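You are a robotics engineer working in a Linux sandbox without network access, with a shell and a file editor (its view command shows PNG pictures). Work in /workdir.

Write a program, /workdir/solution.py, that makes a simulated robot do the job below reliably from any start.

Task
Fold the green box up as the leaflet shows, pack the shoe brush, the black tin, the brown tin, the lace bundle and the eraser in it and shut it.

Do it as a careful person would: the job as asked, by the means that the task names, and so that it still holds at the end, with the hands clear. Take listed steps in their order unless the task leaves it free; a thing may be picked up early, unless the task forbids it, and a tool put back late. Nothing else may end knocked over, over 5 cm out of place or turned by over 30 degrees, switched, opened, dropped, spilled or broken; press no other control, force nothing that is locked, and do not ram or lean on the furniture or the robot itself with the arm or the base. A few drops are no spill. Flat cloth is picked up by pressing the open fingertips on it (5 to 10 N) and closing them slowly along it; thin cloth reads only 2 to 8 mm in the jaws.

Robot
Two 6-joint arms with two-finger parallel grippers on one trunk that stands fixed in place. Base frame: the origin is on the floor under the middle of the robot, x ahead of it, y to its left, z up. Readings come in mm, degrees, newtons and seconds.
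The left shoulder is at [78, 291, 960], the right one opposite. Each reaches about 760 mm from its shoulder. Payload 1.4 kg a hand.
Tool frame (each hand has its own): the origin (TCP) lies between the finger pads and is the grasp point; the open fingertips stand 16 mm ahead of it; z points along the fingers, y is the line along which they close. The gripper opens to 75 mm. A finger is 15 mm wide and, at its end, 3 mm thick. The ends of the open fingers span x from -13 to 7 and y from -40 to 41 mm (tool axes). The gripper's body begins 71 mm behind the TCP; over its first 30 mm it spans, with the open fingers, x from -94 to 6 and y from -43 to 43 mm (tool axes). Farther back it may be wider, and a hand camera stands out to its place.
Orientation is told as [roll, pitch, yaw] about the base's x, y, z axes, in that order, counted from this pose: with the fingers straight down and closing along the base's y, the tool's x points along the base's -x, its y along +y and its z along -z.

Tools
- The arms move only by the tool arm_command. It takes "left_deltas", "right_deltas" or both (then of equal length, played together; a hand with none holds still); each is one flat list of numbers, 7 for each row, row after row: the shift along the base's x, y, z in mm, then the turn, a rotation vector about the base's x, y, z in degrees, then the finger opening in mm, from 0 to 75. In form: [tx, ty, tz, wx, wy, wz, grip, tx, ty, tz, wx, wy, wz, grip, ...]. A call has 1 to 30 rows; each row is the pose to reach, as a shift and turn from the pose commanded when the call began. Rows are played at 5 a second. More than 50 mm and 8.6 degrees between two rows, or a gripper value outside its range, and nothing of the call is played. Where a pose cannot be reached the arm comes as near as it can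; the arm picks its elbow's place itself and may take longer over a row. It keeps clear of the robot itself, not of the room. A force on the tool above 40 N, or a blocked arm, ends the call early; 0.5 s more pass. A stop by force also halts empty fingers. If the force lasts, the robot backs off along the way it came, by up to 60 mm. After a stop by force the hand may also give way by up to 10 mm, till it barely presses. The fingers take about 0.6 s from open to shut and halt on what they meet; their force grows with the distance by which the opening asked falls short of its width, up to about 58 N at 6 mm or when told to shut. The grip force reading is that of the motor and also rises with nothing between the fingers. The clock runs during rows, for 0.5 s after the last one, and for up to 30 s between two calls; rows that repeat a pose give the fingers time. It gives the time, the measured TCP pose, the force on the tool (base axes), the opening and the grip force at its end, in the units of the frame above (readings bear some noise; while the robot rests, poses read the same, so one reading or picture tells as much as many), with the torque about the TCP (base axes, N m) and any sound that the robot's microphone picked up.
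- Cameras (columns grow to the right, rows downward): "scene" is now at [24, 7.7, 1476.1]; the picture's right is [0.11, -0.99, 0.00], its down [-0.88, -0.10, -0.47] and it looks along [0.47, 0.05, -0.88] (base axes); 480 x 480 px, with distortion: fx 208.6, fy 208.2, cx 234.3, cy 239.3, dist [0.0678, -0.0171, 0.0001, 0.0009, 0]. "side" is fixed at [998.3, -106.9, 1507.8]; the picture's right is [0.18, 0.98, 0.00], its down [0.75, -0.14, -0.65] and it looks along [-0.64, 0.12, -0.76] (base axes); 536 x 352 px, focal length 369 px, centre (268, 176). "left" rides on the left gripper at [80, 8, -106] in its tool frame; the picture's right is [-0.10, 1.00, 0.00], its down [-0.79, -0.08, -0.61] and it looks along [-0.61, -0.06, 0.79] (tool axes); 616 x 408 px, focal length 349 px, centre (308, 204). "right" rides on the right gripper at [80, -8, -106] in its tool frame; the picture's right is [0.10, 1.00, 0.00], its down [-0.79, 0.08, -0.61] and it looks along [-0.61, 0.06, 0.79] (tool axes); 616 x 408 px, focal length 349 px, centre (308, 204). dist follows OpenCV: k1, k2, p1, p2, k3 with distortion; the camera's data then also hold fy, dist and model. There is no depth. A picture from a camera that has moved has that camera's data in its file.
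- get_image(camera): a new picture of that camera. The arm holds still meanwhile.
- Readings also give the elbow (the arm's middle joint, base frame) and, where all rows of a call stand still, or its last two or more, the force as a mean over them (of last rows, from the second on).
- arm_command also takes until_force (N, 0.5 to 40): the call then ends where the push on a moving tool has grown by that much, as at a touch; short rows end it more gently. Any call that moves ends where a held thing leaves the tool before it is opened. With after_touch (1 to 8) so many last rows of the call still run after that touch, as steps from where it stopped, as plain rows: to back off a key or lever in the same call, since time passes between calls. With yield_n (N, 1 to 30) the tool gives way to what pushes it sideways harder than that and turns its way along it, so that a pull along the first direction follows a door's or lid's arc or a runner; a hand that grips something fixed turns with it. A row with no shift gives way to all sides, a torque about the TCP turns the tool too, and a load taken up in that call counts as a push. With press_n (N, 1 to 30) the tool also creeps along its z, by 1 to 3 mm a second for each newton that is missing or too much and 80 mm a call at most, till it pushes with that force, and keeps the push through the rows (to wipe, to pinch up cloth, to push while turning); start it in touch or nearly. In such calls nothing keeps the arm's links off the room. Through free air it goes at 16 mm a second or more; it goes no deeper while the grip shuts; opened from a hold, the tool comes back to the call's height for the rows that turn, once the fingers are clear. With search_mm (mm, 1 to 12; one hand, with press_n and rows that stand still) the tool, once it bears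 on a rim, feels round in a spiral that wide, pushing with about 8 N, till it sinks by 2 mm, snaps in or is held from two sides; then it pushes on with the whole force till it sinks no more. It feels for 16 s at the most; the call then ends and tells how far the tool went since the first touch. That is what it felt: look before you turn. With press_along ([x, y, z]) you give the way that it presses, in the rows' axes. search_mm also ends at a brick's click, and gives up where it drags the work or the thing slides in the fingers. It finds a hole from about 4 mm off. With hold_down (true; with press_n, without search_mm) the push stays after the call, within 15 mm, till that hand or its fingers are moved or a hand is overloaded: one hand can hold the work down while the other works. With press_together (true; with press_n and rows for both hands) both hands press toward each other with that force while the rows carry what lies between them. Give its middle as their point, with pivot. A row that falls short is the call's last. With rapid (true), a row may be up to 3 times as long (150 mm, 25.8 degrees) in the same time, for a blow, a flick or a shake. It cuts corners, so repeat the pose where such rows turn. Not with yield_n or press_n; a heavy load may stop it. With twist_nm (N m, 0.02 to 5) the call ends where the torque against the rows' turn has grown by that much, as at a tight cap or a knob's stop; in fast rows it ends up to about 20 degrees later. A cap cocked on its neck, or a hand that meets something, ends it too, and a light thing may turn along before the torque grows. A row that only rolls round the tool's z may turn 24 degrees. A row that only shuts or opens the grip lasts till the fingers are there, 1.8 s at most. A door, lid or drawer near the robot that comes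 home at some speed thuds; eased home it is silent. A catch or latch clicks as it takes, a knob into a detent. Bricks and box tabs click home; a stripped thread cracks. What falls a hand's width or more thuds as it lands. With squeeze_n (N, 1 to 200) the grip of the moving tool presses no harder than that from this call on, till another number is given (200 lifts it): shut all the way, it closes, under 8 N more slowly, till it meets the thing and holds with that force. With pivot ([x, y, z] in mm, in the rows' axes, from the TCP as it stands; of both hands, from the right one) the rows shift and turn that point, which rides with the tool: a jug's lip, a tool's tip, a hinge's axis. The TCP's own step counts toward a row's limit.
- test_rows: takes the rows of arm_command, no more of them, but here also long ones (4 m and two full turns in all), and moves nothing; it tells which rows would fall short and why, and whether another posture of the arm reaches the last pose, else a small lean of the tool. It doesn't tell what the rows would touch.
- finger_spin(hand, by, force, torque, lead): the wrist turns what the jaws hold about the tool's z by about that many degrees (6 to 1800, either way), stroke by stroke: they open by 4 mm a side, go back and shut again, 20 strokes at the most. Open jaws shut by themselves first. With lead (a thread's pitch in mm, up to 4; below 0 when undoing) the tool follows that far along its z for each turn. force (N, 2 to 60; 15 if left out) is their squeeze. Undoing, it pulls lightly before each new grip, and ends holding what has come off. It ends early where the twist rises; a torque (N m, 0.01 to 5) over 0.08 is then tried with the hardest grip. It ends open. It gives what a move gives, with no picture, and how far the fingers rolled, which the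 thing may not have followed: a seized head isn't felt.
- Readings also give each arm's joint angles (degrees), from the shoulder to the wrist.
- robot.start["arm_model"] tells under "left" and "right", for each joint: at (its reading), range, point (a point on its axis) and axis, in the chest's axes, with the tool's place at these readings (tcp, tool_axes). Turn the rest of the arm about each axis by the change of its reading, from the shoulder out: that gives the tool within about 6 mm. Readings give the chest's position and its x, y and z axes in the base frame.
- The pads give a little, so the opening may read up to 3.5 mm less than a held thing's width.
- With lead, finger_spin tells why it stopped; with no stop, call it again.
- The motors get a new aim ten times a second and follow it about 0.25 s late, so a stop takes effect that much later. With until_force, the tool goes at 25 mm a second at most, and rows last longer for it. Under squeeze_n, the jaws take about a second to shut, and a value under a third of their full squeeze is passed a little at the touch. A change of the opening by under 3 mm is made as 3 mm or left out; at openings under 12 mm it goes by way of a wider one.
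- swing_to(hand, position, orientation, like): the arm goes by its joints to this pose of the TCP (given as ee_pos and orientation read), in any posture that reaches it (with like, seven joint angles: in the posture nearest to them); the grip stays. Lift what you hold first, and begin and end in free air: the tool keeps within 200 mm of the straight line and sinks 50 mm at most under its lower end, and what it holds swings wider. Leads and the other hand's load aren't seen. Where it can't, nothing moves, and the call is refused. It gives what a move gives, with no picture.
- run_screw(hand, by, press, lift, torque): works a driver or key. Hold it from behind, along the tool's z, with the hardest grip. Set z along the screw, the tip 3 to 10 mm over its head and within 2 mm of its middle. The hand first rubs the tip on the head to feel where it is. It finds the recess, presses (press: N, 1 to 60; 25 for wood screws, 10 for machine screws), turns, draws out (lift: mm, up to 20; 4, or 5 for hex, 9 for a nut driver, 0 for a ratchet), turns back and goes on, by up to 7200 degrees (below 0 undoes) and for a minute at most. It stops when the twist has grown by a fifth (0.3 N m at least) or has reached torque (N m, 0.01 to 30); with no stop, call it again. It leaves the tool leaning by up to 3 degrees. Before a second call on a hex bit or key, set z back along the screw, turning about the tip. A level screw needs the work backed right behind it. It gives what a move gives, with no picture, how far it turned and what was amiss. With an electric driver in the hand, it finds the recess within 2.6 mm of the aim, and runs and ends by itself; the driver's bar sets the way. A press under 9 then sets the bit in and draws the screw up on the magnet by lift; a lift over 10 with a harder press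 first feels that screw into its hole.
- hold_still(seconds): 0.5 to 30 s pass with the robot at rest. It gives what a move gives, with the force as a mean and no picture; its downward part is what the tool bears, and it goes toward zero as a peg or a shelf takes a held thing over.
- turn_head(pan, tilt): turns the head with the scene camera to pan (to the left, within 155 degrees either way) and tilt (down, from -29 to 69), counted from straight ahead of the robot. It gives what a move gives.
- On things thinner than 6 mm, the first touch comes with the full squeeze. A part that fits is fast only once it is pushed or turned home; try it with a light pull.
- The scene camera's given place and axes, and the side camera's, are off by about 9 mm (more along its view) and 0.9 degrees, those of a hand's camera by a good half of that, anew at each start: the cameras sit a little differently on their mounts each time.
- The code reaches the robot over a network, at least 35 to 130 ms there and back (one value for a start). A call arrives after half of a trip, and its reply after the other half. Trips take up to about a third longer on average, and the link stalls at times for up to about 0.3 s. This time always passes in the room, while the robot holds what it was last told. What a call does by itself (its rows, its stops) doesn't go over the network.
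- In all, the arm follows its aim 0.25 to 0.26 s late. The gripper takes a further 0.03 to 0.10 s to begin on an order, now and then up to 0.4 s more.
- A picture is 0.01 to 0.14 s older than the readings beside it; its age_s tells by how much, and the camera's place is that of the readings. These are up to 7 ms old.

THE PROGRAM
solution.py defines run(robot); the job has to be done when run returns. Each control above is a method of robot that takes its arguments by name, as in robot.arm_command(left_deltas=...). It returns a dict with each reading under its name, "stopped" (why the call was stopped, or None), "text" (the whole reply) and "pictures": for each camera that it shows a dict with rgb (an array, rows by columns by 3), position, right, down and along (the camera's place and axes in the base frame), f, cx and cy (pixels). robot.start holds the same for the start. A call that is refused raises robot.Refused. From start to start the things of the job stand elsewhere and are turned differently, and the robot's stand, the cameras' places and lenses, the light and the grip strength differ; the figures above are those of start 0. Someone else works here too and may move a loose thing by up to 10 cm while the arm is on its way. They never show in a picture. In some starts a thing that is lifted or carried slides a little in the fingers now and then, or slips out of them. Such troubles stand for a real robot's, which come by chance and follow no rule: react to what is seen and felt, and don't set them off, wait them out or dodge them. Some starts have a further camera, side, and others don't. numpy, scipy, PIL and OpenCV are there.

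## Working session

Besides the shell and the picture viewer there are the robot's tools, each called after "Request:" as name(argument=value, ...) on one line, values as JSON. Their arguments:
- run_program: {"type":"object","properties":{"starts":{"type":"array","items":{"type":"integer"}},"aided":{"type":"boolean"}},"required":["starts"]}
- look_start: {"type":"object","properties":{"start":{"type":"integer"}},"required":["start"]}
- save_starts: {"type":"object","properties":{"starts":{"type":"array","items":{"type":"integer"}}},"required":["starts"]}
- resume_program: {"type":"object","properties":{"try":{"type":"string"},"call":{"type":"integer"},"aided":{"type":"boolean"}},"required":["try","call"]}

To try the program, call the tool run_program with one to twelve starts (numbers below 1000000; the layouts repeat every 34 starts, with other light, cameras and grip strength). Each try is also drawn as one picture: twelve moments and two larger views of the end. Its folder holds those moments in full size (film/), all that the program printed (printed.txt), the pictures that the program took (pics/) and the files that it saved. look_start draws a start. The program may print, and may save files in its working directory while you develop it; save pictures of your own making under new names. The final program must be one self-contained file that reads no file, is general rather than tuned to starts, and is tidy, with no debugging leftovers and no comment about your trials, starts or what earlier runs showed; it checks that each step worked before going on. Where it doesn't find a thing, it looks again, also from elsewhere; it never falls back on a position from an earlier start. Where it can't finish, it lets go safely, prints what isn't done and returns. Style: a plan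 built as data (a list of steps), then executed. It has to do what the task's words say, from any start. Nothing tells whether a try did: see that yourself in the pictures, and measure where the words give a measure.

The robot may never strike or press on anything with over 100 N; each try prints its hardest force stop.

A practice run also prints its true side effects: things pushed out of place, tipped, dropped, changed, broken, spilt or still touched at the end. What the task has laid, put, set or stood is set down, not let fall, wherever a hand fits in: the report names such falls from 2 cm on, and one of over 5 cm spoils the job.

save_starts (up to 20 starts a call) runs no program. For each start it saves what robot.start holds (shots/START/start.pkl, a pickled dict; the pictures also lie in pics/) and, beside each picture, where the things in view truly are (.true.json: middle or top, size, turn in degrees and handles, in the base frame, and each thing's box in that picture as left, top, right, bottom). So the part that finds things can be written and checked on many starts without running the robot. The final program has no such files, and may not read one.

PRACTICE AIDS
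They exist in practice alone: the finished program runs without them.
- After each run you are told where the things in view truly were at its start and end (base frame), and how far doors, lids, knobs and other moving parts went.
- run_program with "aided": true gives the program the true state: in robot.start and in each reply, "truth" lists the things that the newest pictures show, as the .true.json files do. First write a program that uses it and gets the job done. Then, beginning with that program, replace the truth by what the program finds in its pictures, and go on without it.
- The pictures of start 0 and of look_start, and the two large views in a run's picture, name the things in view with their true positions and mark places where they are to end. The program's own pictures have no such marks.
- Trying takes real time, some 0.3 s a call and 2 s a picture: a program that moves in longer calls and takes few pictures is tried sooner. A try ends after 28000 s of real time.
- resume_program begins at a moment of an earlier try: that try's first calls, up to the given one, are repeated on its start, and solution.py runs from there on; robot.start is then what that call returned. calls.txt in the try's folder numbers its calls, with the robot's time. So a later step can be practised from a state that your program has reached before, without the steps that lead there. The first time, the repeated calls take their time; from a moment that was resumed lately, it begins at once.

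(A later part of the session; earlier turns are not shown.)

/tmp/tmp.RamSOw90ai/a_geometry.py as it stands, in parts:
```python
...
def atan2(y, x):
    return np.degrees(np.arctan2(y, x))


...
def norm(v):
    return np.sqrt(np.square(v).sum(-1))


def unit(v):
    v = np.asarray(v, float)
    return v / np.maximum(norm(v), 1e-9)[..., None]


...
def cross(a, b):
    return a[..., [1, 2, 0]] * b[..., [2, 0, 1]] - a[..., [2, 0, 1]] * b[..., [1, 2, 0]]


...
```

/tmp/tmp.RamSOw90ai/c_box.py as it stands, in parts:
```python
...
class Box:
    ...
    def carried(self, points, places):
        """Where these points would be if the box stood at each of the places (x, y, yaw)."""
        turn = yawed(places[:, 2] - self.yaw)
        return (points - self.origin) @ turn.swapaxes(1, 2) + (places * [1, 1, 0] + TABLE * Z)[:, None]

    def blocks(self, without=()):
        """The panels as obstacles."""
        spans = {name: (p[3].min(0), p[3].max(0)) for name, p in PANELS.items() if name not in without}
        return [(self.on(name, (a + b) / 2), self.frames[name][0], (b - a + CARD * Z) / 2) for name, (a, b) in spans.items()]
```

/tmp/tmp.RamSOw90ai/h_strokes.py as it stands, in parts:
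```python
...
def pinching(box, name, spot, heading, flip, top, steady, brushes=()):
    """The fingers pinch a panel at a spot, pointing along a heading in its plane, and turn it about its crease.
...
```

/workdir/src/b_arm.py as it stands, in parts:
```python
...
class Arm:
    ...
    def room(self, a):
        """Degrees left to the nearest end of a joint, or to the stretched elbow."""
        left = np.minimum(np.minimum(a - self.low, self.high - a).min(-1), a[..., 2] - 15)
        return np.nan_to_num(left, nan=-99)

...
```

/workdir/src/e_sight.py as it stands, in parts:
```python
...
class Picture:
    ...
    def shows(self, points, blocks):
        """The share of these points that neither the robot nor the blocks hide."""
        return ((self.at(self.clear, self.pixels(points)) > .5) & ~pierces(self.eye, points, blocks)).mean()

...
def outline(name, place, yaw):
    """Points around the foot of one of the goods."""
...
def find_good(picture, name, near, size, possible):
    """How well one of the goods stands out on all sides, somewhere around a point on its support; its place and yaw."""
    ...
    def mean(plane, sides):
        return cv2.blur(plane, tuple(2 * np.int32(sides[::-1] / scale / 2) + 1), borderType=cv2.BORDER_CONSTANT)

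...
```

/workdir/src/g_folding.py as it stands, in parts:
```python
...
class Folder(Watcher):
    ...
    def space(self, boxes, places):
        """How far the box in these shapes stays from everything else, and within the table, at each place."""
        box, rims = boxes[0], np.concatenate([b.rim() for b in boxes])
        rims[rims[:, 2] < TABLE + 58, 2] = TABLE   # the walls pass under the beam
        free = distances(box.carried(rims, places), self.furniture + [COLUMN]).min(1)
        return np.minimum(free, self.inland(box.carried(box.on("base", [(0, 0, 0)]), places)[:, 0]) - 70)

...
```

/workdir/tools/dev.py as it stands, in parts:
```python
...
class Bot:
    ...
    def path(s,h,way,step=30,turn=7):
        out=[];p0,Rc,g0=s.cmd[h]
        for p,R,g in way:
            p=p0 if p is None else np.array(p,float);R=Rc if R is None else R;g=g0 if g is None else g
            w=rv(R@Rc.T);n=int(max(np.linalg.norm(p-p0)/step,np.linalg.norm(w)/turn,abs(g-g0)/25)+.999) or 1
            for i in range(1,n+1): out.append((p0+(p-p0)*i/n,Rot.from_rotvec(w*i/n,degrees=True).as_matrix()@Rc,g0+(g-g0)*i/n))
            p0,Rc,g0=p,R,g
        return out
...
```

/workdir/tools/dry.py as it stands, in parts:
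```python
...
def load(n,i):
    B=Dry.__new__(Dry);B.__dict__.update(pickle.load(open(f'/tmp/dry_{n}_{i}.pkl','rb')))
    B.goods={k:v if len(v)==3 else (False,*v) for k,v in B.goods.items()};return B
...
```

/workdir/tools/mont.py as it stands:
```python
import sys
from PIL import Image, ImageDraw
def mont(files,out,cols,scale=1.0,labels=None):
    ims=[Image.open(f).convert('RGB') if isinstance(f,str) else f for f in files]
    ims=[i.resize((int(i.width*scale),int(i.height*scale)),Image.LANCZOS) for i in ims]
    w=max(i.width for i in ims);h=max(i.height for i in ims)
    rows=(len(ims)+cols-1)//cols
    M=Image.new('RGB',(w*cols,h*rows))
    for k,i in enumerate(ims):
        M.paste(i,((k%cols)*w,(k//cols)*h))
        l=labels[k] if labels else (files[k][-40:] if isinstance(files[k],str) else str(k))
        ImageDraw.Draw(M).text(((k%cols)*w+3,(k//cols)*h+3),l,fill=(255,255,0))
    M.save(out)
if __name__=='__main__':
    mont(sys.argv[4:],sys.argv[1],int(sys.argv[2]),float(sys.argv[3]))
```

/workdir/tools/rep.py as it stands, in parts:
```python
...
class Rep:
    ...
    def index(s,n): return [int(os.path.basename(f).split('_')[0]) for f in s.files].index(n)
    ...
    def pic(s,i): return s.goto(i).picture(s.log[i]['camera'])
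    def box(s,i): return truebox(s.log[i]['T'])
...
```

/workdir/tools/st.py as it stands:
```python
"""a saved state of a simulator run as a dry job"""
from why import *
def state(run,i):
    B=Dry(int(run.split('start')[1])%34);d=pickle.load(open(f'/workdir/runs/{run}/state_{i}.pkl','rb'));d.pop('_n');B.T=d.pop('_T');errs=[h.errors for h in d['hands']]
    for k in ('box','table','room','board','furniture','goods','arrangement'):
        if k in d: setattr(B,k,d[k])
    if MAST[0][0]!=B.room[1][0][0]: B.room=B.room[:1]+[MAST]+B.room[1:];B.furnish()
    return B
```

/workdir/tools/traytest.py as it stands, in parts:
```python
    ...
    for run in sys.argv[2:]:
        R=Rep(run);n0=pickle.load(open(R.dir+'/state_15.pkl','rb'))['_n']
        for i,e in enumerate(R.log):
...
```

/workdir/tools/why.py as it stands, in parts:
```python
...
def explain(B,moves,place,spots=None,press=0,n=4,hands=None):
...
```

```bash
cd /workdir; cat > /tmp/a.py <<'E'
from st import *
B=state('081_start5',9);name='left back ear';spots=[(u, v, CARD) for u in (-65, -20, 20, 65) for v in (0,-50,0)]
s,e=-1,1
moves=[pinching(B.box, name, (s * 143, e * v), atan2(e * sin(slant), -s * cos(slant)), flip, top, {'left': 87}) for v in (132,) for slant in (0,15,30,45) for flip in (1, -1) for top in (146, 95)]
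for p in ((405,114,52),(400,110,58),(370,20,25),(340,0,10),(300,0,0)):
    print(p,B.space([B.box],np.array([p],float)));explain(B,moves,p,None,8,2)
P=np.array([340,60,40])+B.random.uniform(-190,190,(20000,3))*[1,1.4,.55];sp=np.concatenate([B.space([B.box],q) for q in np.split(P,20)]);P=P[sp>3]
for y in range(-20,140,10):
    q=P[abs(P[:,2]-y)<5];
    if len(q): ear=B.box.carried(B.box.on(name,[(-143,132,0)]),q)[:,0];k=ear[:,0].argmax();print(y,q[k].round(),ear[k,:2].round(),end=' | ')
E
./py /tmp/a.py
```

```text
(405, 114, 52) [12.8]
r ['left back ear', [-143.0, 132.0], np.float64(45.0), -1, 95, {'left': 87}] 3 room=21 raim=21 baim=23 beam=14 fit=18 J6 ball 24 
l ['left back ear', [-143.0, 132.0], np.float64(14.999999999999998), 1, 95, {'left': 87}] -4 baim=30 beam=20 fit=7 J4 ball 24 
(400, 110, 58) [6.7]
l ['left back ear', [-143.0, 132.0], np.float64(14.999999999999998), 1, 95, {'left': 87}] -4 baim=28 beam=17 fit=7 J4 ball 24 
l ['left back ear', [-143.0, 132.0], np.float64(29.999999999999996), 1, 146, {'left': 87}] -8 room=-5 raim=-6 baim=1 beam=-8 fit=0 J6 ball 23 
(370, 20, 25) [0.]
l ['left back ear', [-143.0, 132.0], np.float64(0.0), 1, 95, {'left': 87}] -15 baim=4 beam=-5 J6 ball 24 
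l ['left back ear', [-143.0, 132.0], np.float64(14.999999999999998), 1, 95, {'left': 87}] -21 baim=-2 beam=-11 fit=7 J6 ball 21 
(340, 0, 10) [0.]
l ['left back ear', [-143.0, 132.0], np.float64(0.0), 1, 95, {'left': 87}] -19 room=-1 raim=-2 baim=0 beam=-9 J6 ball 17 
r ['left back ear', [-143.0, 132.0], np.float64(29.999999999999996), -1, 146, {'left': 87}] -21 room=1 raim=0 baim=-13 beam=-21 J6 ball 24 
(300, 0, 0) [0.]
r ['left back ear', [-143.0, 132.0], np.float64(0.0), -1, 146, {'left': 87}] -23 room=4 raim=3 baim=-15 beam=-23 J6 ball 20 
r ['left back ear', [-143.0, 132.0], np.float64(14.999999999999998), -1, 146, {'left': 87}] -23 room=-19 raim=-20 baim=-13 beam=-23 J6 ball 20 
10 [259.  30.  10.] [124. 139.] | 20 [306.  33.  22.] [153. 112.] | 30 [337.  98.  35.] [169. 140.] | 40 [386.  97.  44.] [213. 112.] | 50 [401.  90.  47.] [228.  95.] | 60 [395. 122.  57.] [224.  98.] | 70 [385. 123.  66.] [220.  72.] | 80 [332. 171.  76.] [178.  93.] | 90 [257. 240.  89.] [125. 129.] | 100 [218. 319. 105.] [120. 176.] | 110 [196. 325. 110.] [113. 173.] | 
```

```bash
cd /workdir; cat > /tmp/a.py <<'E'
from rep import *
rows=[]
for n in (1,4,5,7,12,17,24):
    R=Rep(f'081_start{n}');B=R.B;f=R.dir+'/state_15.pkl';n0=pickle.load(open(f,'rb'))['_n'] if os.path.exists(f) else 9999
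    B.room=B.room[:1]+[MAST]+B.room[1:]
    for i,e in enumerate(R.log):
        if e['camera']=='scene' or not e['box'] or e['call']<70 or (e['call']<n0 and i%7): continue
        P=None
        for name in GOODS:
            t=e['T'].get(name)
            if not t or t['foot_top_z'][0]<748: continue
            P=P or R.pic(i);off=(B.box.where-R.box(i).where)*[1,1,0];c=np.r_[t['centre'][:2],749]+off
            if P.shows(outline(name,c,t['yaw']+90*(name=='eraser'))+20*Z,B.box.blocks())<.95 or norm(c-P.eye)>480: continue
            r,p,y=find_good(P,name,c,35,B.bare)
            if r>.4: ray=unit(c-P.eye);a=unit(ray*[1,1,0]);rows.append((n,list(GOODS).index(name),np.degrees(np.arcsin(-ray[2])),dot(p-c,a),dot(p-c,cross(Z,a))))
r=np.array(rows)
for lo,hi in ((10,27),(27,38),(38,50),(50,90)):
    q=r[(r[:,2]>lo)&(r[:,2]<=hi)];print(lo,hi,len(q),'along',q[:,3].mean().round(1),q[:,3].std().round(1),'across',q[:,4].mean().round(1),q[:,4].std().round(1),'by good',[(q[q[:,1]==k,3].mean().round(1),int((q[:,1]==k).sum())) for k in range(5)])
q=r[r[:,2]<50];print([(n,q[q[:,0]==n,3].mean().round(1)) for n in (1,4,5,7,12,17,24)])
E
./py /tmp/a.py 2>/dev/null | sed 's/np.float64//g'
```

```text
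10 27 12 along -12.0 14.9 across -4.3 3.4 by good [((nan), 0), ((-21.2), 3), ((-10.5), 8), ((3.4), 1), ((nan), 0)]
27 38 45 along -2.4 8.8 across -4.1 2.7 by good [((3.2), 5), ((-8.0), 10), ((-5.4), 17), ((6.0), 9), ((-1.9), 4)]
38 50 85 along -5.5 5.5 across -1.1 6.0 by good [((-3.3), 14), ((-7.2), 9), ((-7.8), 8), ((-4.4), 35), ((-7.2), 19)]
50 90 71 along -4.6 3.9 across -2.5 2.9 by good [((-0.8), 8), ((-2.0), 3), ((-16.8), 1), ((-4.0), 32), ((-6.1), 27)]
[(1, (-0.7)), (4, (-7.7)), (5, (6.4)), (7, (-2.0)), (12, (-4.1)), (17, (-9.7)), (24, (-10.9))]
```

```bash
cd /workdir; wc -c src/*; ps aux | grep -c "dry"; cat src/f_watching.py
```

```text
  2271 src/a_geometry.py
  9593 src/b_arm.py
  4570 src/c_box.py
 12836 src/d_motion.py
 23737 src/e_sight.py
 13567 src/f_watching.py
 18708 src/g_folding.py
 17737 src/h_strokes.py
  8905 src/i_packing.py
 15457 src/j_job.py
  2524 src/k_plan.py
129905 total
1
# ---------------------------------------------------------------- looking

BOARD = 9.0   # the thickness of the board on which the goods lie
PALM = np.array(list(itertools.product((-94, 6), (-45, 45), (-69, -100))), float)
# What stands around the work, from corner to corner in the table's axes: cloths, socks, shelf board, lasts and post.
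SURROUNDINGS = np.array([[(-1200, 400, 0), (-745, 680, 52)], [(-240, 395, 0), (85, 660, 10)], [(25, -800, 220), (450, 200, 295)],
                         [(105, -800, 295), (450, 0, 380)], [(20, 160, -100), (65, 215, 900)]], float)


def shown(hand, a, points, blocks=()):
    """The share of these points that a hand's camera would show in each posture, past its fingers, the beam and the blocks."""
    eyes, axes = hand.camera(a, hand.errors)
    local = (points - eyes[:, None]) @ axes
    right, down = np.moveaxis(local[..., :2] / np.maximum(local[..., 2:], 1), -1, 0)
    framed = (abs(right) < .82) & (down > -.55) & (down < np.where(abs(right) < .2, .25, -.08))
    return (framed & ~pierces(eyes[:, None], points, [BEAM, *blocks])).mean(1)


class Watcher(Body):
    """Finds out where things are, and how the arms and cameras are off."""

    def __init__(self, robot):
        super().__init__(robot)
        self.head = np.zeros(3), np.eye(3)   # how the scene camera truly sits on its mount
        self.random = np.random.default_rng(0)
        self.goods, self.board = {}, None    # for each of the goods: if it is in the tray, its place and its yaw
        self.woods = {name: [wood_samples(data["rgb"])] for name, data in robot.start["pictures"].items()}

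    def picture(self, name):
        data = self.robot.get_image(camera=name)["pictures"][name]
        (eye, axes), balls = camera_pose(data), {hand.name: hand.balls(hand.actual(), hand.opening) for hand in self.hands}
        self.woods[name] = (self.woods[name] + [wood_samples(data["rgb"])])[:8]
        white = np.median(np.concatenate(self.woods[name] + [np.full((1, 3), 4.9, np.float32)]), 0)
        if name == "scene":
            picture = Picture(data, eye + axes @ self.head[0], axes @ self.head[1], white, np.concatenate(list(balls.values())))
            picture.given, picture.doubt = (eye, axes), np.repeat([1.5, .1], 3)
            return picture
        hand = getattr(self, name)
        R = axes @ hand.mount[1].T
        hand.read = hand.angles(eye - R @ hand.mount[0], R)
        (eye, axes), (p, R) = hand.camera(hand.read, hand.errors), hand.pose(hand.read + hand.misreading(hand.read))
        balls[name][:HAND] = eye - 999 * axes[:, 2]
        parts = [p + points @ R.T for points in (*np.split(fingers(hand.opening), 2), PALM)]
        picture = Picture(data, eye, axes, white, np.concatenate(list(balls.values())), parts)
        picture.read = hand.read
        return picture

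    def views(self, hand, targets, distances, margin):
        """The postures, clear of everything, in which a hand's camera looks at one of these points."""
        sight = PRESSES @ hand.mount[1] @ unit([0, -.25, 1])
        offsets = -apply(PRESSES, hand.mount[0]) - np.array(distances)[:, None, None] * sight
        p = (np.array(targets)[:, None, None] + offsets).reshape(-1, 3)
        turn = np.arange(len(p)) % len(PRESSES)
        a, other = hand.solve(p, PRESSES[turn]), self.other(hand)
        a = a[(hand.room(a) > 10) & (sight[turn, 2] < -.55)]
        return a[self.clearance(hand, a, 75., self.box.blocks(), other.balls(other.actual(), other.opening)[None]) > margin]

    def stand_back(self):
        self.travel({hand: (np.r_[azimuth, hand.parked[1:]], 75) for hand, azimuth in zip(self.hands, (45, -25))})

    def find_box(self):
        """Find the flat blank and what stands around it, with the head turned if need be."""
        self.stand_back()
        pan, tilt = self.robot.start["head pan, tilt"]
        for turn in (0, 20, -20, 45):
            if turn:
                self.robot.turn_head(pan=pan + turn, tilt=tilt)
            picture = self.picture("scene")
            if box := find_blank(picture):
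                self.box = fit(place_roughly(box, [picture], step=4), [picture], freedom(20, 5), (4, 4, 3, 3, 2, 2))[0]
                return picture
        raise Trouble("the blank is nowhere to be seen")

    def note_furniture(self, picture):
        rating, corner, axes = find_table(picture, self.box.origin)
        foot, turn = find_leaflet(picture, corner, axes)
        leaning_back = turn @ rot(-27 * X)
        self.table, self.head_place = (corner, axes), picture.eye
        self.room = [BEAM, MAST, (foot + leaning_back @ [0, 58, 148], leaning_back, np.array([212, 60, 150.]))]
        self.room += [(corner + axes @ (low + high) / 2, axes, (high - low) / 2) for low, high in SURROUNDINGS]
        self.furniture = self.room

    def inland(self, points):
        """How far points lie within the table's near edge and its right end."""
        corner, axes = self.table
        along, back, _ = np.moveaxis((points - corner) @ axes, -1, 0)
        return np.minimum(np.minimum(back, -along), np.minimum(along + 1000, 715 - back))

    def study(self, hand, count=9):
        """Pictures of the blank from postures that differ as much as possible, each located on the blank."""
        box = self.box
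        self.stand_back()
        a = self.views(hand, box.place([(u, v, 0) for u in (-90, 0, 90) for v in (-130, 0, 130)]), (280, 340, 400), 55)
        share = shown(hand, a, box.place(MARKS[MARK_CUT][::8]))
        a = a[share.argsort()[-max(len(a) // 2, 60):]]
        chosen = [hand.target]
        while len(chosen) <= min(count, len(a)):
            chosen.append(a[cdist(a * [1, 1, 1, .8, .8, .6], np.array(chosen) * [1, 1, 1, .8, .8, .6]).min(1).argmax()])
        pictures, chosen = [], chosen[1:]
        while chosen:
            goal = chosen.pop(cdist(chosen, [hand.target]).argmin())
            with contextlib.suppress(Trouble):
                self.travel({hand: (goal, 75)})
                picture = self.picture(hand.name)
                if locate(picture, box) > .6:
                    pictures.append(picture)
        return pictures

    def lookout(self, hand, points, variety=0., blocks=()):
        """Bring a hand to a near posture from which its camera shows most of these points past the blocks."""
        middle = points.mean(0)
        a = self.views(hand, [middle], (300, 370, 440), 45)
        aside = norm(cross(hand.chain(a)[0] - middle, unit(self.head_place - middle)))
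        costs = abs((a - hand.target) * [1, 1, 1, .8, .7, .6]).max(1, initial=0) / 100 + .7 * ramp(aside, 200, 80)
        costs += variety * self.random.normal(size=len(a)) - (6 if blocks else 2.5) * shown(hand, a, points, blocks)
        for goal in a[costs.argsort()[:3]]:
            with contextlib.suppress(Trouble):
                return self.travel({hand: (goal, 75)}, parking=False)

    def see(self, sought=(), loose=(), step=32):
        """Fit the box to a picture from each camera; gives the share of its edges that were found, and the folds' doubts.

        Panels that are sought may stand at any angle, loose ones most likely near the one expected.
        """
        pictures, names = [self.picture(name) for name in ("scene", "left", "right")], [name for name in PANELS if name in (*sought, *loose)]
        box, share, doubts = fit(place_roughly(self.box, pictures, sought, step), pictures, freedom(6, 2, 1, names))
        for _ in range(2 * bool(names)):
            before, (box, leads) = box, scan(box, pictures, names, self.box)
            jump = max(abs(box.folds[name] - before.folds[name]) for name in names)
            box, share, doubts = fit(box, pictures, freedom(6, 2, 1, names), (5, 3, 3))
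            doubts.update({name: max(doubts[name], 10 - lead) for name, lead in leads.items()})
            if jump < 5:
                break
        self.box = box
        return share, doubts

    def look(self, sought=(), loose=()):
        """Find out where the box is and how these panels stand, from elsewhere if need be; tells if they were seen well."""
        more = []
        for variety in (0, .3, .6):
            points = np.concatenate([self.box.rim()[::5]] + [self.box.on(name, PANELS[name][3]) for name in (*sought, *sought, *loose)])
            for hand in self.hands:
                self.lookout(hand, points, variety)
            share, doubts = self.see([*sought, *more], loose, 64 if variety else 32)
            if share > .4 and all(doubts[name] < 4 for name in sought):
                return True
            more = list(PANELS)[1:] if variety and share < .4 else []
        return False

    def glance(self):
        """With the hands at the box, make sure that it is still where it was."""
        before = self.box
        self.see()
        if norm((self.box.where - before.where) * [1, 1, 3]) > 14:
            raise Trouble("the box has been moved")

    def in_tray(self, points):
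        return (abs((points - self.box.origin) @ self.box.R)[..., :2] < PANELS["base"][3][2, :2]).all(-1)

    def lying(self, box=None):
        """The place and the yaw of each of the known goods; those in the tray go along with the box."""
        box = box or self.box
        return {name: (box.place(place), box.yaw + yaw) if inside else (place, yaw) for name, (inside, place, yaw) in self.goods.items()}

    def note_good(self, name, place, yaw):
        box = self.box
        self.goods[name] = (True, (place - box.origin) @ box.R, yaw - box.yaw) if self.in_tray(place) else (False, place, yaw)

    def support(self, point):
        """The height of what lies under a point: the tray's base, the board or the table."""
        if self.in_tray(point):
            return TABLE + CARD
        return TABLE + BOARD * (not self.board or distances(point * [1, 1, 0] + TABLE * Z, [self.board]) < 1)

    def bare(self, points):
        """Whether a thing could lie at these points: in the tray, or on the table and clear of what stands around."""
        return self.in_tray(points) | (self.inland(points) > 25) & (distances(points, self.room[2:]) > 25)

    def spot(self, picture, name, near, size, least=.4, share=.9):
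        """Note where one of the goods lies, if a picture shows it around a point, and that share of it at least."""
        rating, place, yaw = find_good(picture, name, near, size, self.bare)
        ray = place + np.mean(GOODS[name][2:]) * Z - picture.eye
        place = place + ray * (self.support(place) - place[2]) / ray[2]
        found = rating > least and picture.shows(outline(name, place, yaw) + GOODS[name][2] * Z, self.box.blocks()) > share
        if found and unit(ray)[2] > -.45 and name in self.goods:   # so flat a view tells only the bearing
            (before, yaw), ahead = self.lying()[name], unit(ray * [1, 1, 0])
            place = place - ahead * dot(place - before, ahead)
        if found:
            self.note_good(name, place, yaw)
        return found

    def review(self, hand, names, variety=0.):
        """Look with a hand's camera at the places of these goods; gives those that are not seen near them."""
        points = np.concatenate([outline(name, *self.lying()[name])[::2] + 10 * Z for name in names])
        self.lookout(hand, points, variety, self.box.blocks())
        picture = self.picture(hand.name)
        return [name for name in names if not self.spot(picture, name, self.lying()[name][0], 40, .35)]

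    def find_goods(self, names):
        """Look for goods where they were, then all over the table, with a hand's camera at one likely place after another."""
        unseen = [name for name in names if name in self.goods]
        for variety, hand in itertools.product((0, .5), sorted(self.hands, key=lambda hand: norm(hand.at() - self.box.origin))):
            unseen = unseen and self.review(hand, unseen, variety)
        names = unseen + [name for name in names if name not in self.goods]
        if not names:
            return
        self.goods = {name: where for name, where in self.goods.items() if name not in names}
        (corner, axes), scene = self.table, self.picture("scene")
        hints = [find_good(scene, name, corner + axes @ [-400, 250, 5], 520, self.bare)[1] for name in names]
        places = [self.board[0]] if self.board else []
        places += [np.median(hints, 0), self.box.origin] + [corner + axes @ [along, 200, 5] for along in (-170, -400, -700)]
        for variety, middle, hand in itertools.product((0, .5), places, (self.right, self.left)):
            self.lookout(hand, grid(middle + 15 * Z, 110, 55).reshape(-1, 3), variety, self.box.blocks())
            picture = self.picture(hand.name)
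            names = [name for name in names if not self.spot(picture, name, middle, 190)]
            if not names:
                return
        raise Trouble(f"the {names[0]} is nowhere to be seen")

    def furnish(self, but=None):
        """Count the board and the goods outside the tray as furniture."""
        self.furniture = self.room + [self.board] + [as_block(name, place, yaw, 5) for name, (inside, place, yaw) in self.goods.items()
                                                     if not inside and name != but]

    def find_board(self):
        """The board lies under the goods, and the brush lies across it."""
        self.find_goods(list(GOODS))
        middle, axes = np.mean([place for place, _ in self.lying().values()], 0), yawed(self.lying()["shoe brush"][1])
        self.board = np.r_[middle[:2], TABLE + BOARD / 2], axes, np.array([96, 151, BOARD / 2])
        self.furnish()
```

```bash
cd /workdir; cat src/j_job.py src/k_plan.py
```

```text
# ---------------------------------------------------------------- the steps

# Where the free hand may press the box down (u, v, height).
FRONT_SPOTS = [(u, v, CARD) for u in (-60, -20, 20, 60) for v in (-40, 0, 40)]
TRAY_SPOTS = [(u, v, CARD) for u in (-45, 0, 45) for v in (-35, 10)]
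RIM_SPOTS = [(u, v, 54.5) for u in (-101.5, 101.5) for v in (-60, -30, 20)]
SHUT_SPOTS = [spot for spot in RIM_SPOTS if spot[1] < 0] + [(u, -89, 56) for u in (-90, -60, 60, 90)]


class Job(Packer):
    """The steps of the leaflet. Each leaves in `box` what it expects; a look afterwards tells how it went."""

    def touch(self, hand):
        """Press on the blank's base in postures that differ much; gives the readings and the points of the tool that touch."""
        room, _, spots, turns = self.holds(hand, [(0, -50, CARD), (0, 50, CARD)], -9 * Z, [self.box])
        good = (room > room.max(initial=0) - 10) & (PRESSES[turns, 2, 2] < -.85)
        holds, touches = list(zip(spots[good], turns[good])), []
        postures = [hand.posture(pressing(self.box, hold, height=40))[0] for hold in holds]
        for _ in range(2 * bool(holds)):
            i = cdist(postures, [hand.target]).argmax() if touches else cdist(postures, [hand.target]).argmin()
            self.travel({hand: (postures[i], 0)})
            with contextlib.suppress(Trouble):
                self.press({hand: holds[i]}, 9)
                touches.append((hand.actual() - hand.misreading(hand.read), PRESS_TIPS[holds[i][1]]))
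            self.lift_off({hand: holds[i]})
        self.stand_back()
        return touches

    def measure(self):
        """Find the blank and the furniture, and measure the arms and the cameras on the blank."""
        self.note_furniture(self.find_box())
        views = {hand: self.study(hand) for hand in self.hands}
        before, scene = self.box, self.find_box()
        if norm(self.box.where - before.where) > 5 or min(map(len, views.values())) < 5:
            raise Trouble("the blank was not seen well, or has been moved")
        self.box = calibrate(views, dict.fromkeys(self.hands, ()), before)
        self.box = calibrate(views, {hand: self.touch(hand) for hand in self.hands}, before)
        locate(scene, self.box)
        eye, axes = scene.given
        self.head = (scene.eye - eye) @ axes, axes.T @ scene.axes
        self.note_furniture(scene)

    def get_ready(self):
        for _ in range(4):
            try:
                self.measure()
                self.see()
                return self.find_board()
            except Trouble as trouble:
                print(f"getting ready: {trouble}")
                self.back_off()
        raise Trouble("could not get ready")

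    def start(self, make, spots, press, need=12):
        """Begin the best of some moves, after shifting the box if the hands have too little room where it stands."""
        moves = make(self.box)
        score, *choice = self.choose(moves, self.box.where, spots, press)
        if score < need:
            better, place = self.survey(moves, spots, press)
            if better > score + 3:
                self.shift(place)
                score, *choice = self.choose(make(self.box), self.box.where, spots, press)
        return self.begin(*choice, press)

    def shift(self, place):
        """Slide the flat blank to a place, or lead it there by a wall, with a new grip whenever the wrist runs out."""
        if max(self.box.folds["left"], self.box.folds["right"]) < 70:
            self.slide(*place)
            return self.look()
        for _ in range(4):
            here = self.box.where
            for share in (1, .6, .35):
                change = share * (place - here)
                moves = carry_moves(self.box, [(here + change * t, {}) for t in spread(0, 1, 25 / max(norm(change * [1, 1, 4]), 25))])
                if self.choose(moves, here)[0] > 8:
                    break
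            self.carry(moves)
            self.look()
            if share == 1:
                return

    def pinch(self, hand, move, thickness):
        self.work(hand, move.parts["meet"], 12)
        self.grasp(hand, 0, squeeze_n=200)
        if abs(hand.opening - thickness + 1) > thickness / 2.2:
            raise Trouble("the fingers did not get hold of the card")

    def let_go(self, hand, move):
        self.carrying, self.box = False, move.boxes[-1]
        self.work(hand, move.parts["open"], rest=3, squeeze_n=200)
        self.work(hand, move.parts["away"], 14)
        self.unhold()

    def carry(self, moves):
        hand, move = self.begin(*self.choose(moves, self.box.where)[1:])
        self.pinch(hand, move, 10 if "front" in move.touches else CARD)
        self.carrying = True
        if len(move.parts["there"]) > 1:
            self.work(hand, move.parts["there"], 14)
            self.wait(8)
        self.work(hand, move.parts["back"], 14)
        self.let_go(hand, move)

    def lift(self, make, spots):
        hand, move = self.start(make, spots, 15, 14)
        count, shift = sum(part.startswith("lift") for part in move.parts), 0
        for stage in range(count):
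            sink, lift = move.parts[f"sink {stage}"], move.parts[f"lift {stage}"]
            self.work(hand, sink, 8, shift)
            if sink[-1][3].any():
                shift -= hand.lag() * Z
            self.work(hand, move.parts[f"meet {stage}"], 8, shift)
            self.work(hand, lift, 5.5, shift)
            if stage == count - 1:
                self.insist(hand, lift[-1], shift)
                self.wait(8)
            elif norm(hand.lag()) > 24:
                raise Trouble("the finger slipped off the card's edge")
            self.work(hand, move.parts[f"ease {stage}"], 9, shift)
        self.box = move.boxes[-1]
        self.work(hand, move.parts["away"], 14)
        self.unhold()

    def insist(self, hand, waypoint, shift):
        """Push harder while the card holds the finger back."""
        p, R, grip, wrench = waypoint
        for _ in range(3):
            force = norm(wrench[:3])
            behind = dot(hand.lag(), wrench[:3]) / force
            if behind < 3 or force > 12:
                break
            wrench = wrench * (1 + min(.4 * behind, 3.5) / force)
            self.work(hand, [(p, R, grip, wrench)], 5, shift, rest=2)

    def fold(self, make, spots, press, need=12):
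        hand, move = self.start(make, spots, press, need)
        self.pinch(hand, move, CARD)
        self.work(hand, move.parts["fold"], 9)
        self.wait(8)
        self.work(hand, move.parts["ease"], 12)
        self.let_go(hand, move)

    def start_side(self, name):
        hand, move = self.start(lambda box: span_moves(box, name), None, 0)
        self.work(hand, move.parts["press"], 4, rest=2)
        self.work(hand, move.parts["squeeze"], rest=7, squeeze_n=14)
        self.work(hand, move.parts["lift"], 5)
        self.wait(5)
        self.work(hand, move.parts["ease"])
        self.let_go(hand, move)

    def raise_side(self, name):
        inward = -PANELS[name][1][0]
        self.lift(lambda box: side_moves(box, name), [(inward * u, v, CARD) for u in (0, 40) for v in (-60, -20, 20, 60)])

    def fold_ear(self, name):
        rows = (0, 50, 118, 190) if "front" in name else (0, -50, -118 * (self.box.folds["front"] < 2))
        self.fold(lambda box: ear_moves(box, name), [(u, v, CARD) for u in (-65, -20, 20, 65) for v in rows], 8)

    def raise_front(self, _):
        self.lift(front_moves, FRONT_SPOTS)

    def roll_over(self, hand, push):
        """Push the front wall's flap over the ears, easing off each time that it catches on them."""
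        self.work(hand, push[:13], 6)
        (p, R, grip, wrench), goal = push[11], 13
        for _ in range(20):
            self.work(hand, [push[goal]], 6)
            behind = -hand.lag()[2]
            if behind > 6.5:
                self.work(hand, [(p, R, grip, .3 * wrench)], 6)
            elif goal == len(push) - 1:
                return
            goal = min(goal + (behind < 11), len(push) - 1)
        raise Trouble("the flap does not get past the ears")

    def lock_front(self, _):
        self.clicks = 0
        hand, move = self.start(roll_moves, FRONT_SPOTS, 15)
        self.roll_over(hand, move.parts["push"])
        self.work(hand, move.parts["roll"], 6)
        self.work(hand, move.parts["pinch"], 6, rest=4)
        if not 6 < hand.opening < 13:
            raise Trouble("the fingers did not get hold of the front wall")
        self.box, other = move.boxes[-1], self.other(hand)
        self.unhold()
        ridge = self.helper(hand, move, self.box.where, {})[1].anew(self.box)
        self.travel({other: other.posture(ridge.ways[0])}, parking=False)
        for part in ("press", "harder", "press", "harder"):
            if not self.clicks:
                self.grasp(hand, 0)
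                self.work(other, ridge.parts[part], 5, rest=3)
                self.grasp(hand, 20)
        self.work(hand, move.parts["away"], 12)
        self.work(other, ridge.parts["away"], 10)

    def tipping_plan(self, starts):
        """The best score, start and move for tipping the tray from one of these places.

        A course gives the box's place at the start, when it is tipped and at the end: it slides meanwhile, so that
        neither the tray nor the lid nor the hand meets anything.
        """
        box, random = self.box, self.random
        progress, folds = tipping(box)
        shapes = [box.folded(f) for f in folds]

        def places(courses, steps):
            return interp1d(range(3), courses, axis=1)(progress[steps])

        def clear(courses):
            free = 25 - norm(np.diff(courses, axis=1, prepend=box.where + 0 * courses[:, :1]) * [1, 1, 2]).sum(1) / 100
            for k in range(len(shapes) - 1, -1 if len(starts) > 1 else 2, -1):
                good = free > 0
                free[good] = np.minimum(free[good], 3 * self.space([shapes[k]], places(courses[good], k)))
            return free

        def rate(courses, hand, move):
            scores = self.rate(hand, move, places(courses, np.clip(move.kept - 3, 0, len(shapes) - 1)))[0]
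            return np.minimum(scores * .6 ** self.tried[move.name], clear(courses) if len(courses) < 99 else room)

        legs = random.normal(size=(5000, 3, 3)) * [60, 80, 35] * random.uniform(size=(5000, 3, 1)) * [[0], [2], [1.5]]
        courses = random.choice(starts, 5000)[:, None] + np.cumsum(legs, 1)
        room = clear(courses)
        courses, room = (part[np.argsort(-np.minimum(room, 12), kind="stable")[:250]] for part in (courses, room))
        moves = carry_moves(box, [(box.where, f) for f in folds], range(-45, 46, 15), (-60, -35, 0, 35, 60))
        for move in moves:
            move.kept = np.r_[0, 2:len(move.ways) - 2:2, len(move.ways) - 1]
        rated = [(rate(courses, hand, move), hand, move) for move in moves for hand in self.hands]
        found = []
        for scores, hand, move in sorted(rated, key=lambda r: -r[0].max())[:6]:
            course = courses[scores.argmax()]
            for size in (25, 20, 14, 10, 6, 4):
                near = np.r_[[course], course + size * random.normal(size=(50, 3, 3)) * [1, 1, .4] * [[len(starts) > 1], [1], [1]]]
                scores = rate(near, hand, move)
                course = near[scores.argmax()]
            start, course = course[0], list(zip(places(course[None], slice(None))[0], folds))
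            move = carrying(Box(*start, box.folds), course, *move.arguments[1:])
            found.append((min(scores.max(), self.choose([move], start)[0]), start, move))
        return max(found, key=lambda plan: plan[0])

    def raise_back(self, _):
        """Tip the tray onto its back wall, after shifting it if there is too little room for that where it stands."""
        score, _, move = self.tipping_plan(self.box.where[None])
        if score < 10:
            better, place, other = self.tipping_plan(self.places(self.box.where, 190, 400))
            if better > score + 3:
                self.shift(place)
                move = other.anew(self.box)
        self.carry([move])

    def raise_lid(self, _):
        hand, move = self.start(swing_moves, TRAY_SPOTS + RIM_SPOTS, 12)
        self.work(hand, move.parts["push"], 14)
        self.wait(8)
        self.box = move.boxes[-1]
        self.work(hand, move.parts["ease"] + move.parts["away"], 16)
        self.unhold()

    def fold_wing(self, name):
        self.fold(lambda box: wing_moves(box, name), TRAY_SPOTS, 11, 9)

    def fold_tuck(self, _):
        self.fold(tuck_moves, TRAY_SPOTS + RIM_SPOTS, 12)

    def arrange(self, names):
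        """Choose how the goods go into the tray, and shift the tray if the hands cannot fill it where it stands."""
        box = self.box
        choices = ARRANGEMENTS if len(names) == len(GOODS) else [self.arrangement]

        def plan(place, slots):
            return self.rate_arrangement(slots, names, Box(*place, box.folds)) - norm((place - box.where) * [1, 1, 3]) / 120, place, slots

        def best(plans):
            return max(plans, key=lambda plan: plan[0])

        here = there = best(plan(box.where, slots) for slots in choices)
        for size in (190, 190, 190, 60, 30):
            if there[0] < 17 - size / 100 and here[0] < 13.5:
                places = self.places(box.where if size > 100 else there[1], size, 200)[:20]
                there = best([there] + [plan(place, choices[i % len(choices)] if size > 100 else there[2]) for i, place in enumerate(places)])
                there = best(plan(there[1], slots) for slots in choices)
        _, place, self.arrangement = there if there[0] > here[0] + .5 else here
        if place is not box.where:
            self.shift(place)

    def pack(self, name):
        self.find_goods([other for other in GOODS if other not in self.goods or other == name])
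        self.furnish()
        if not self.packed(name):
            self.arrange([other for other in GOODS if not self.packed(other)])
            self.put(name)

    def shut(self, _):
        hand, move = self.start(shut_moves, SHUT_SPOTS, 12)
        self.work(hand, move.parts["over"], 12, rest=2)
        self.box = move.boxes[move.held - 1]
        self.unhold()
        other = self.other(hand)
        self.travel({other: self.aside(other, move.swept(hand), move.keys[4])}, parking=False)
        for part in ("hook", "enter", "down", "press"):
            self.work(hand, move.parts[part], 8, rest=2)
        self.wait(8)
        self.box = move.boxes[-1]
        self.work(hand, move.parts["away"], 10)

    def back_off(self):
        """Let go, and draw the hands back from what they touch; shut fingers that hold the box down leave last."""
        self.carrying = False
        for hand in sorted(self.hands, key=lambda hand: -hand.opening):
            if self.hold and hand is self.hold[0]:
                self.hold = None
            p, R = hand.pose(hand.actual())
            grip = min(hand.opening + 18, 75) if hand.opening > .8 or hand.grip else 0
            near = self.box and self.clearance(hand, hand.actual(), grip, self.box.blocks()) < 15
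            for out in (unit(Z - 2 * R[:, 2]), -R[:, 2], Z) if near else ():
                with contextlib.suppress(Trouble):
                    self.work(hand, [(p, R, grip, np.zeros(6))], rest=3)
                    self.work(hand, [(p + 55 * out, R, grip, np.zeros(6))], 12)
                    break
        self.hold = None
# ---------------------------------------------------------------- the plan

# A folding step is done when each panel of its goal stands at least at that angle.
Step = collections.namedtuple("Step", "words action thing goal loose", defaults=({}, ()))
LID = ["back", "lid", "tuck"]
PLAN = [
    *(step for side in ("right", "left") for step in (
        Step(f"bend the {side} side off the table", Job.start_side, side, {side: 5}, [side]),
        Step(f"raise the {side} side", Job.raise_side, side, {side: 82}, family(side)))),
    *(Step(f"fold the {ear} in", Job.fold_ear, ear, {ear: 78}, [ear]) for ear in ("right front ear", "left front ear", "right back ear")),
    Step("raise the front wall", Job.raise_front, None, {"front": 35}, family("front")),
    Step("roll the front wall over its ears and lock it", Job.lock_front, None, {"front": 82, "inner": 75}, family("front")),
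    Step("fold the left back ear in", Job.fold_ear, "left back ear", {"left back ear": 78}, ["left back ear"]),
    Step("raise the back wall", Job.raise_back, None, {"back": 22}, LID[:2]),
    Step("raise the lid", Job.raise_lid, None, {"lid": 11}, LID),
    *(Step(f"fold the {wing} in", Job.fold_wing, wing, {wing: 89}, [wing] + LID) for wing in ("right wing", "left wing")),
    Step("fold the tuck in", Job.fold_tuck, None, {"tuck": 62}, LID),
    *(Step(f"pack the {name}", Job.pack, name) for name in GOODS),
    Step("shut the lid", Job.shut, None, {"back": 80, "lid": 85}, LID),
]
ATTEMPTS = 6


def done(job, step, leeway):
    if step.thing in GOODS:
        return job.packed(step.thing)
    return all(job.box.folds[name] >= least - leeway for name, least in step.goal.items())


def carry_out(job, step):
    """Try a step till a look shows that it is done."""
    for attempt in range(ATTEMPTS):
        try:
            step.action(job, step.thing)
        except Trouble as trouble:
            print(f"{step.words}: {trouble}")
            job.back_off()
        job.look(step.goal, step.loose)
        if done(job, step, max(attempt - 1, 0)):
            return
    raise Trouble(f"could not {step.words}")


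def run(robot):
    job, steps = Job(robot), list(PLAN)
    try:
        job.get_ready()
        while steps:
            carry_out(job, steps[0])
            steps.pop(0)
    except (Trouble, robot.Refused) as trouble:
        print(f"Stopped: {trouble}. Not done: {'; '.join(step.words for step in steps)}.")
        job.back_off()
    with contextlib.suppress(Trouble, robot.Refused):
        job.stand_back()
```

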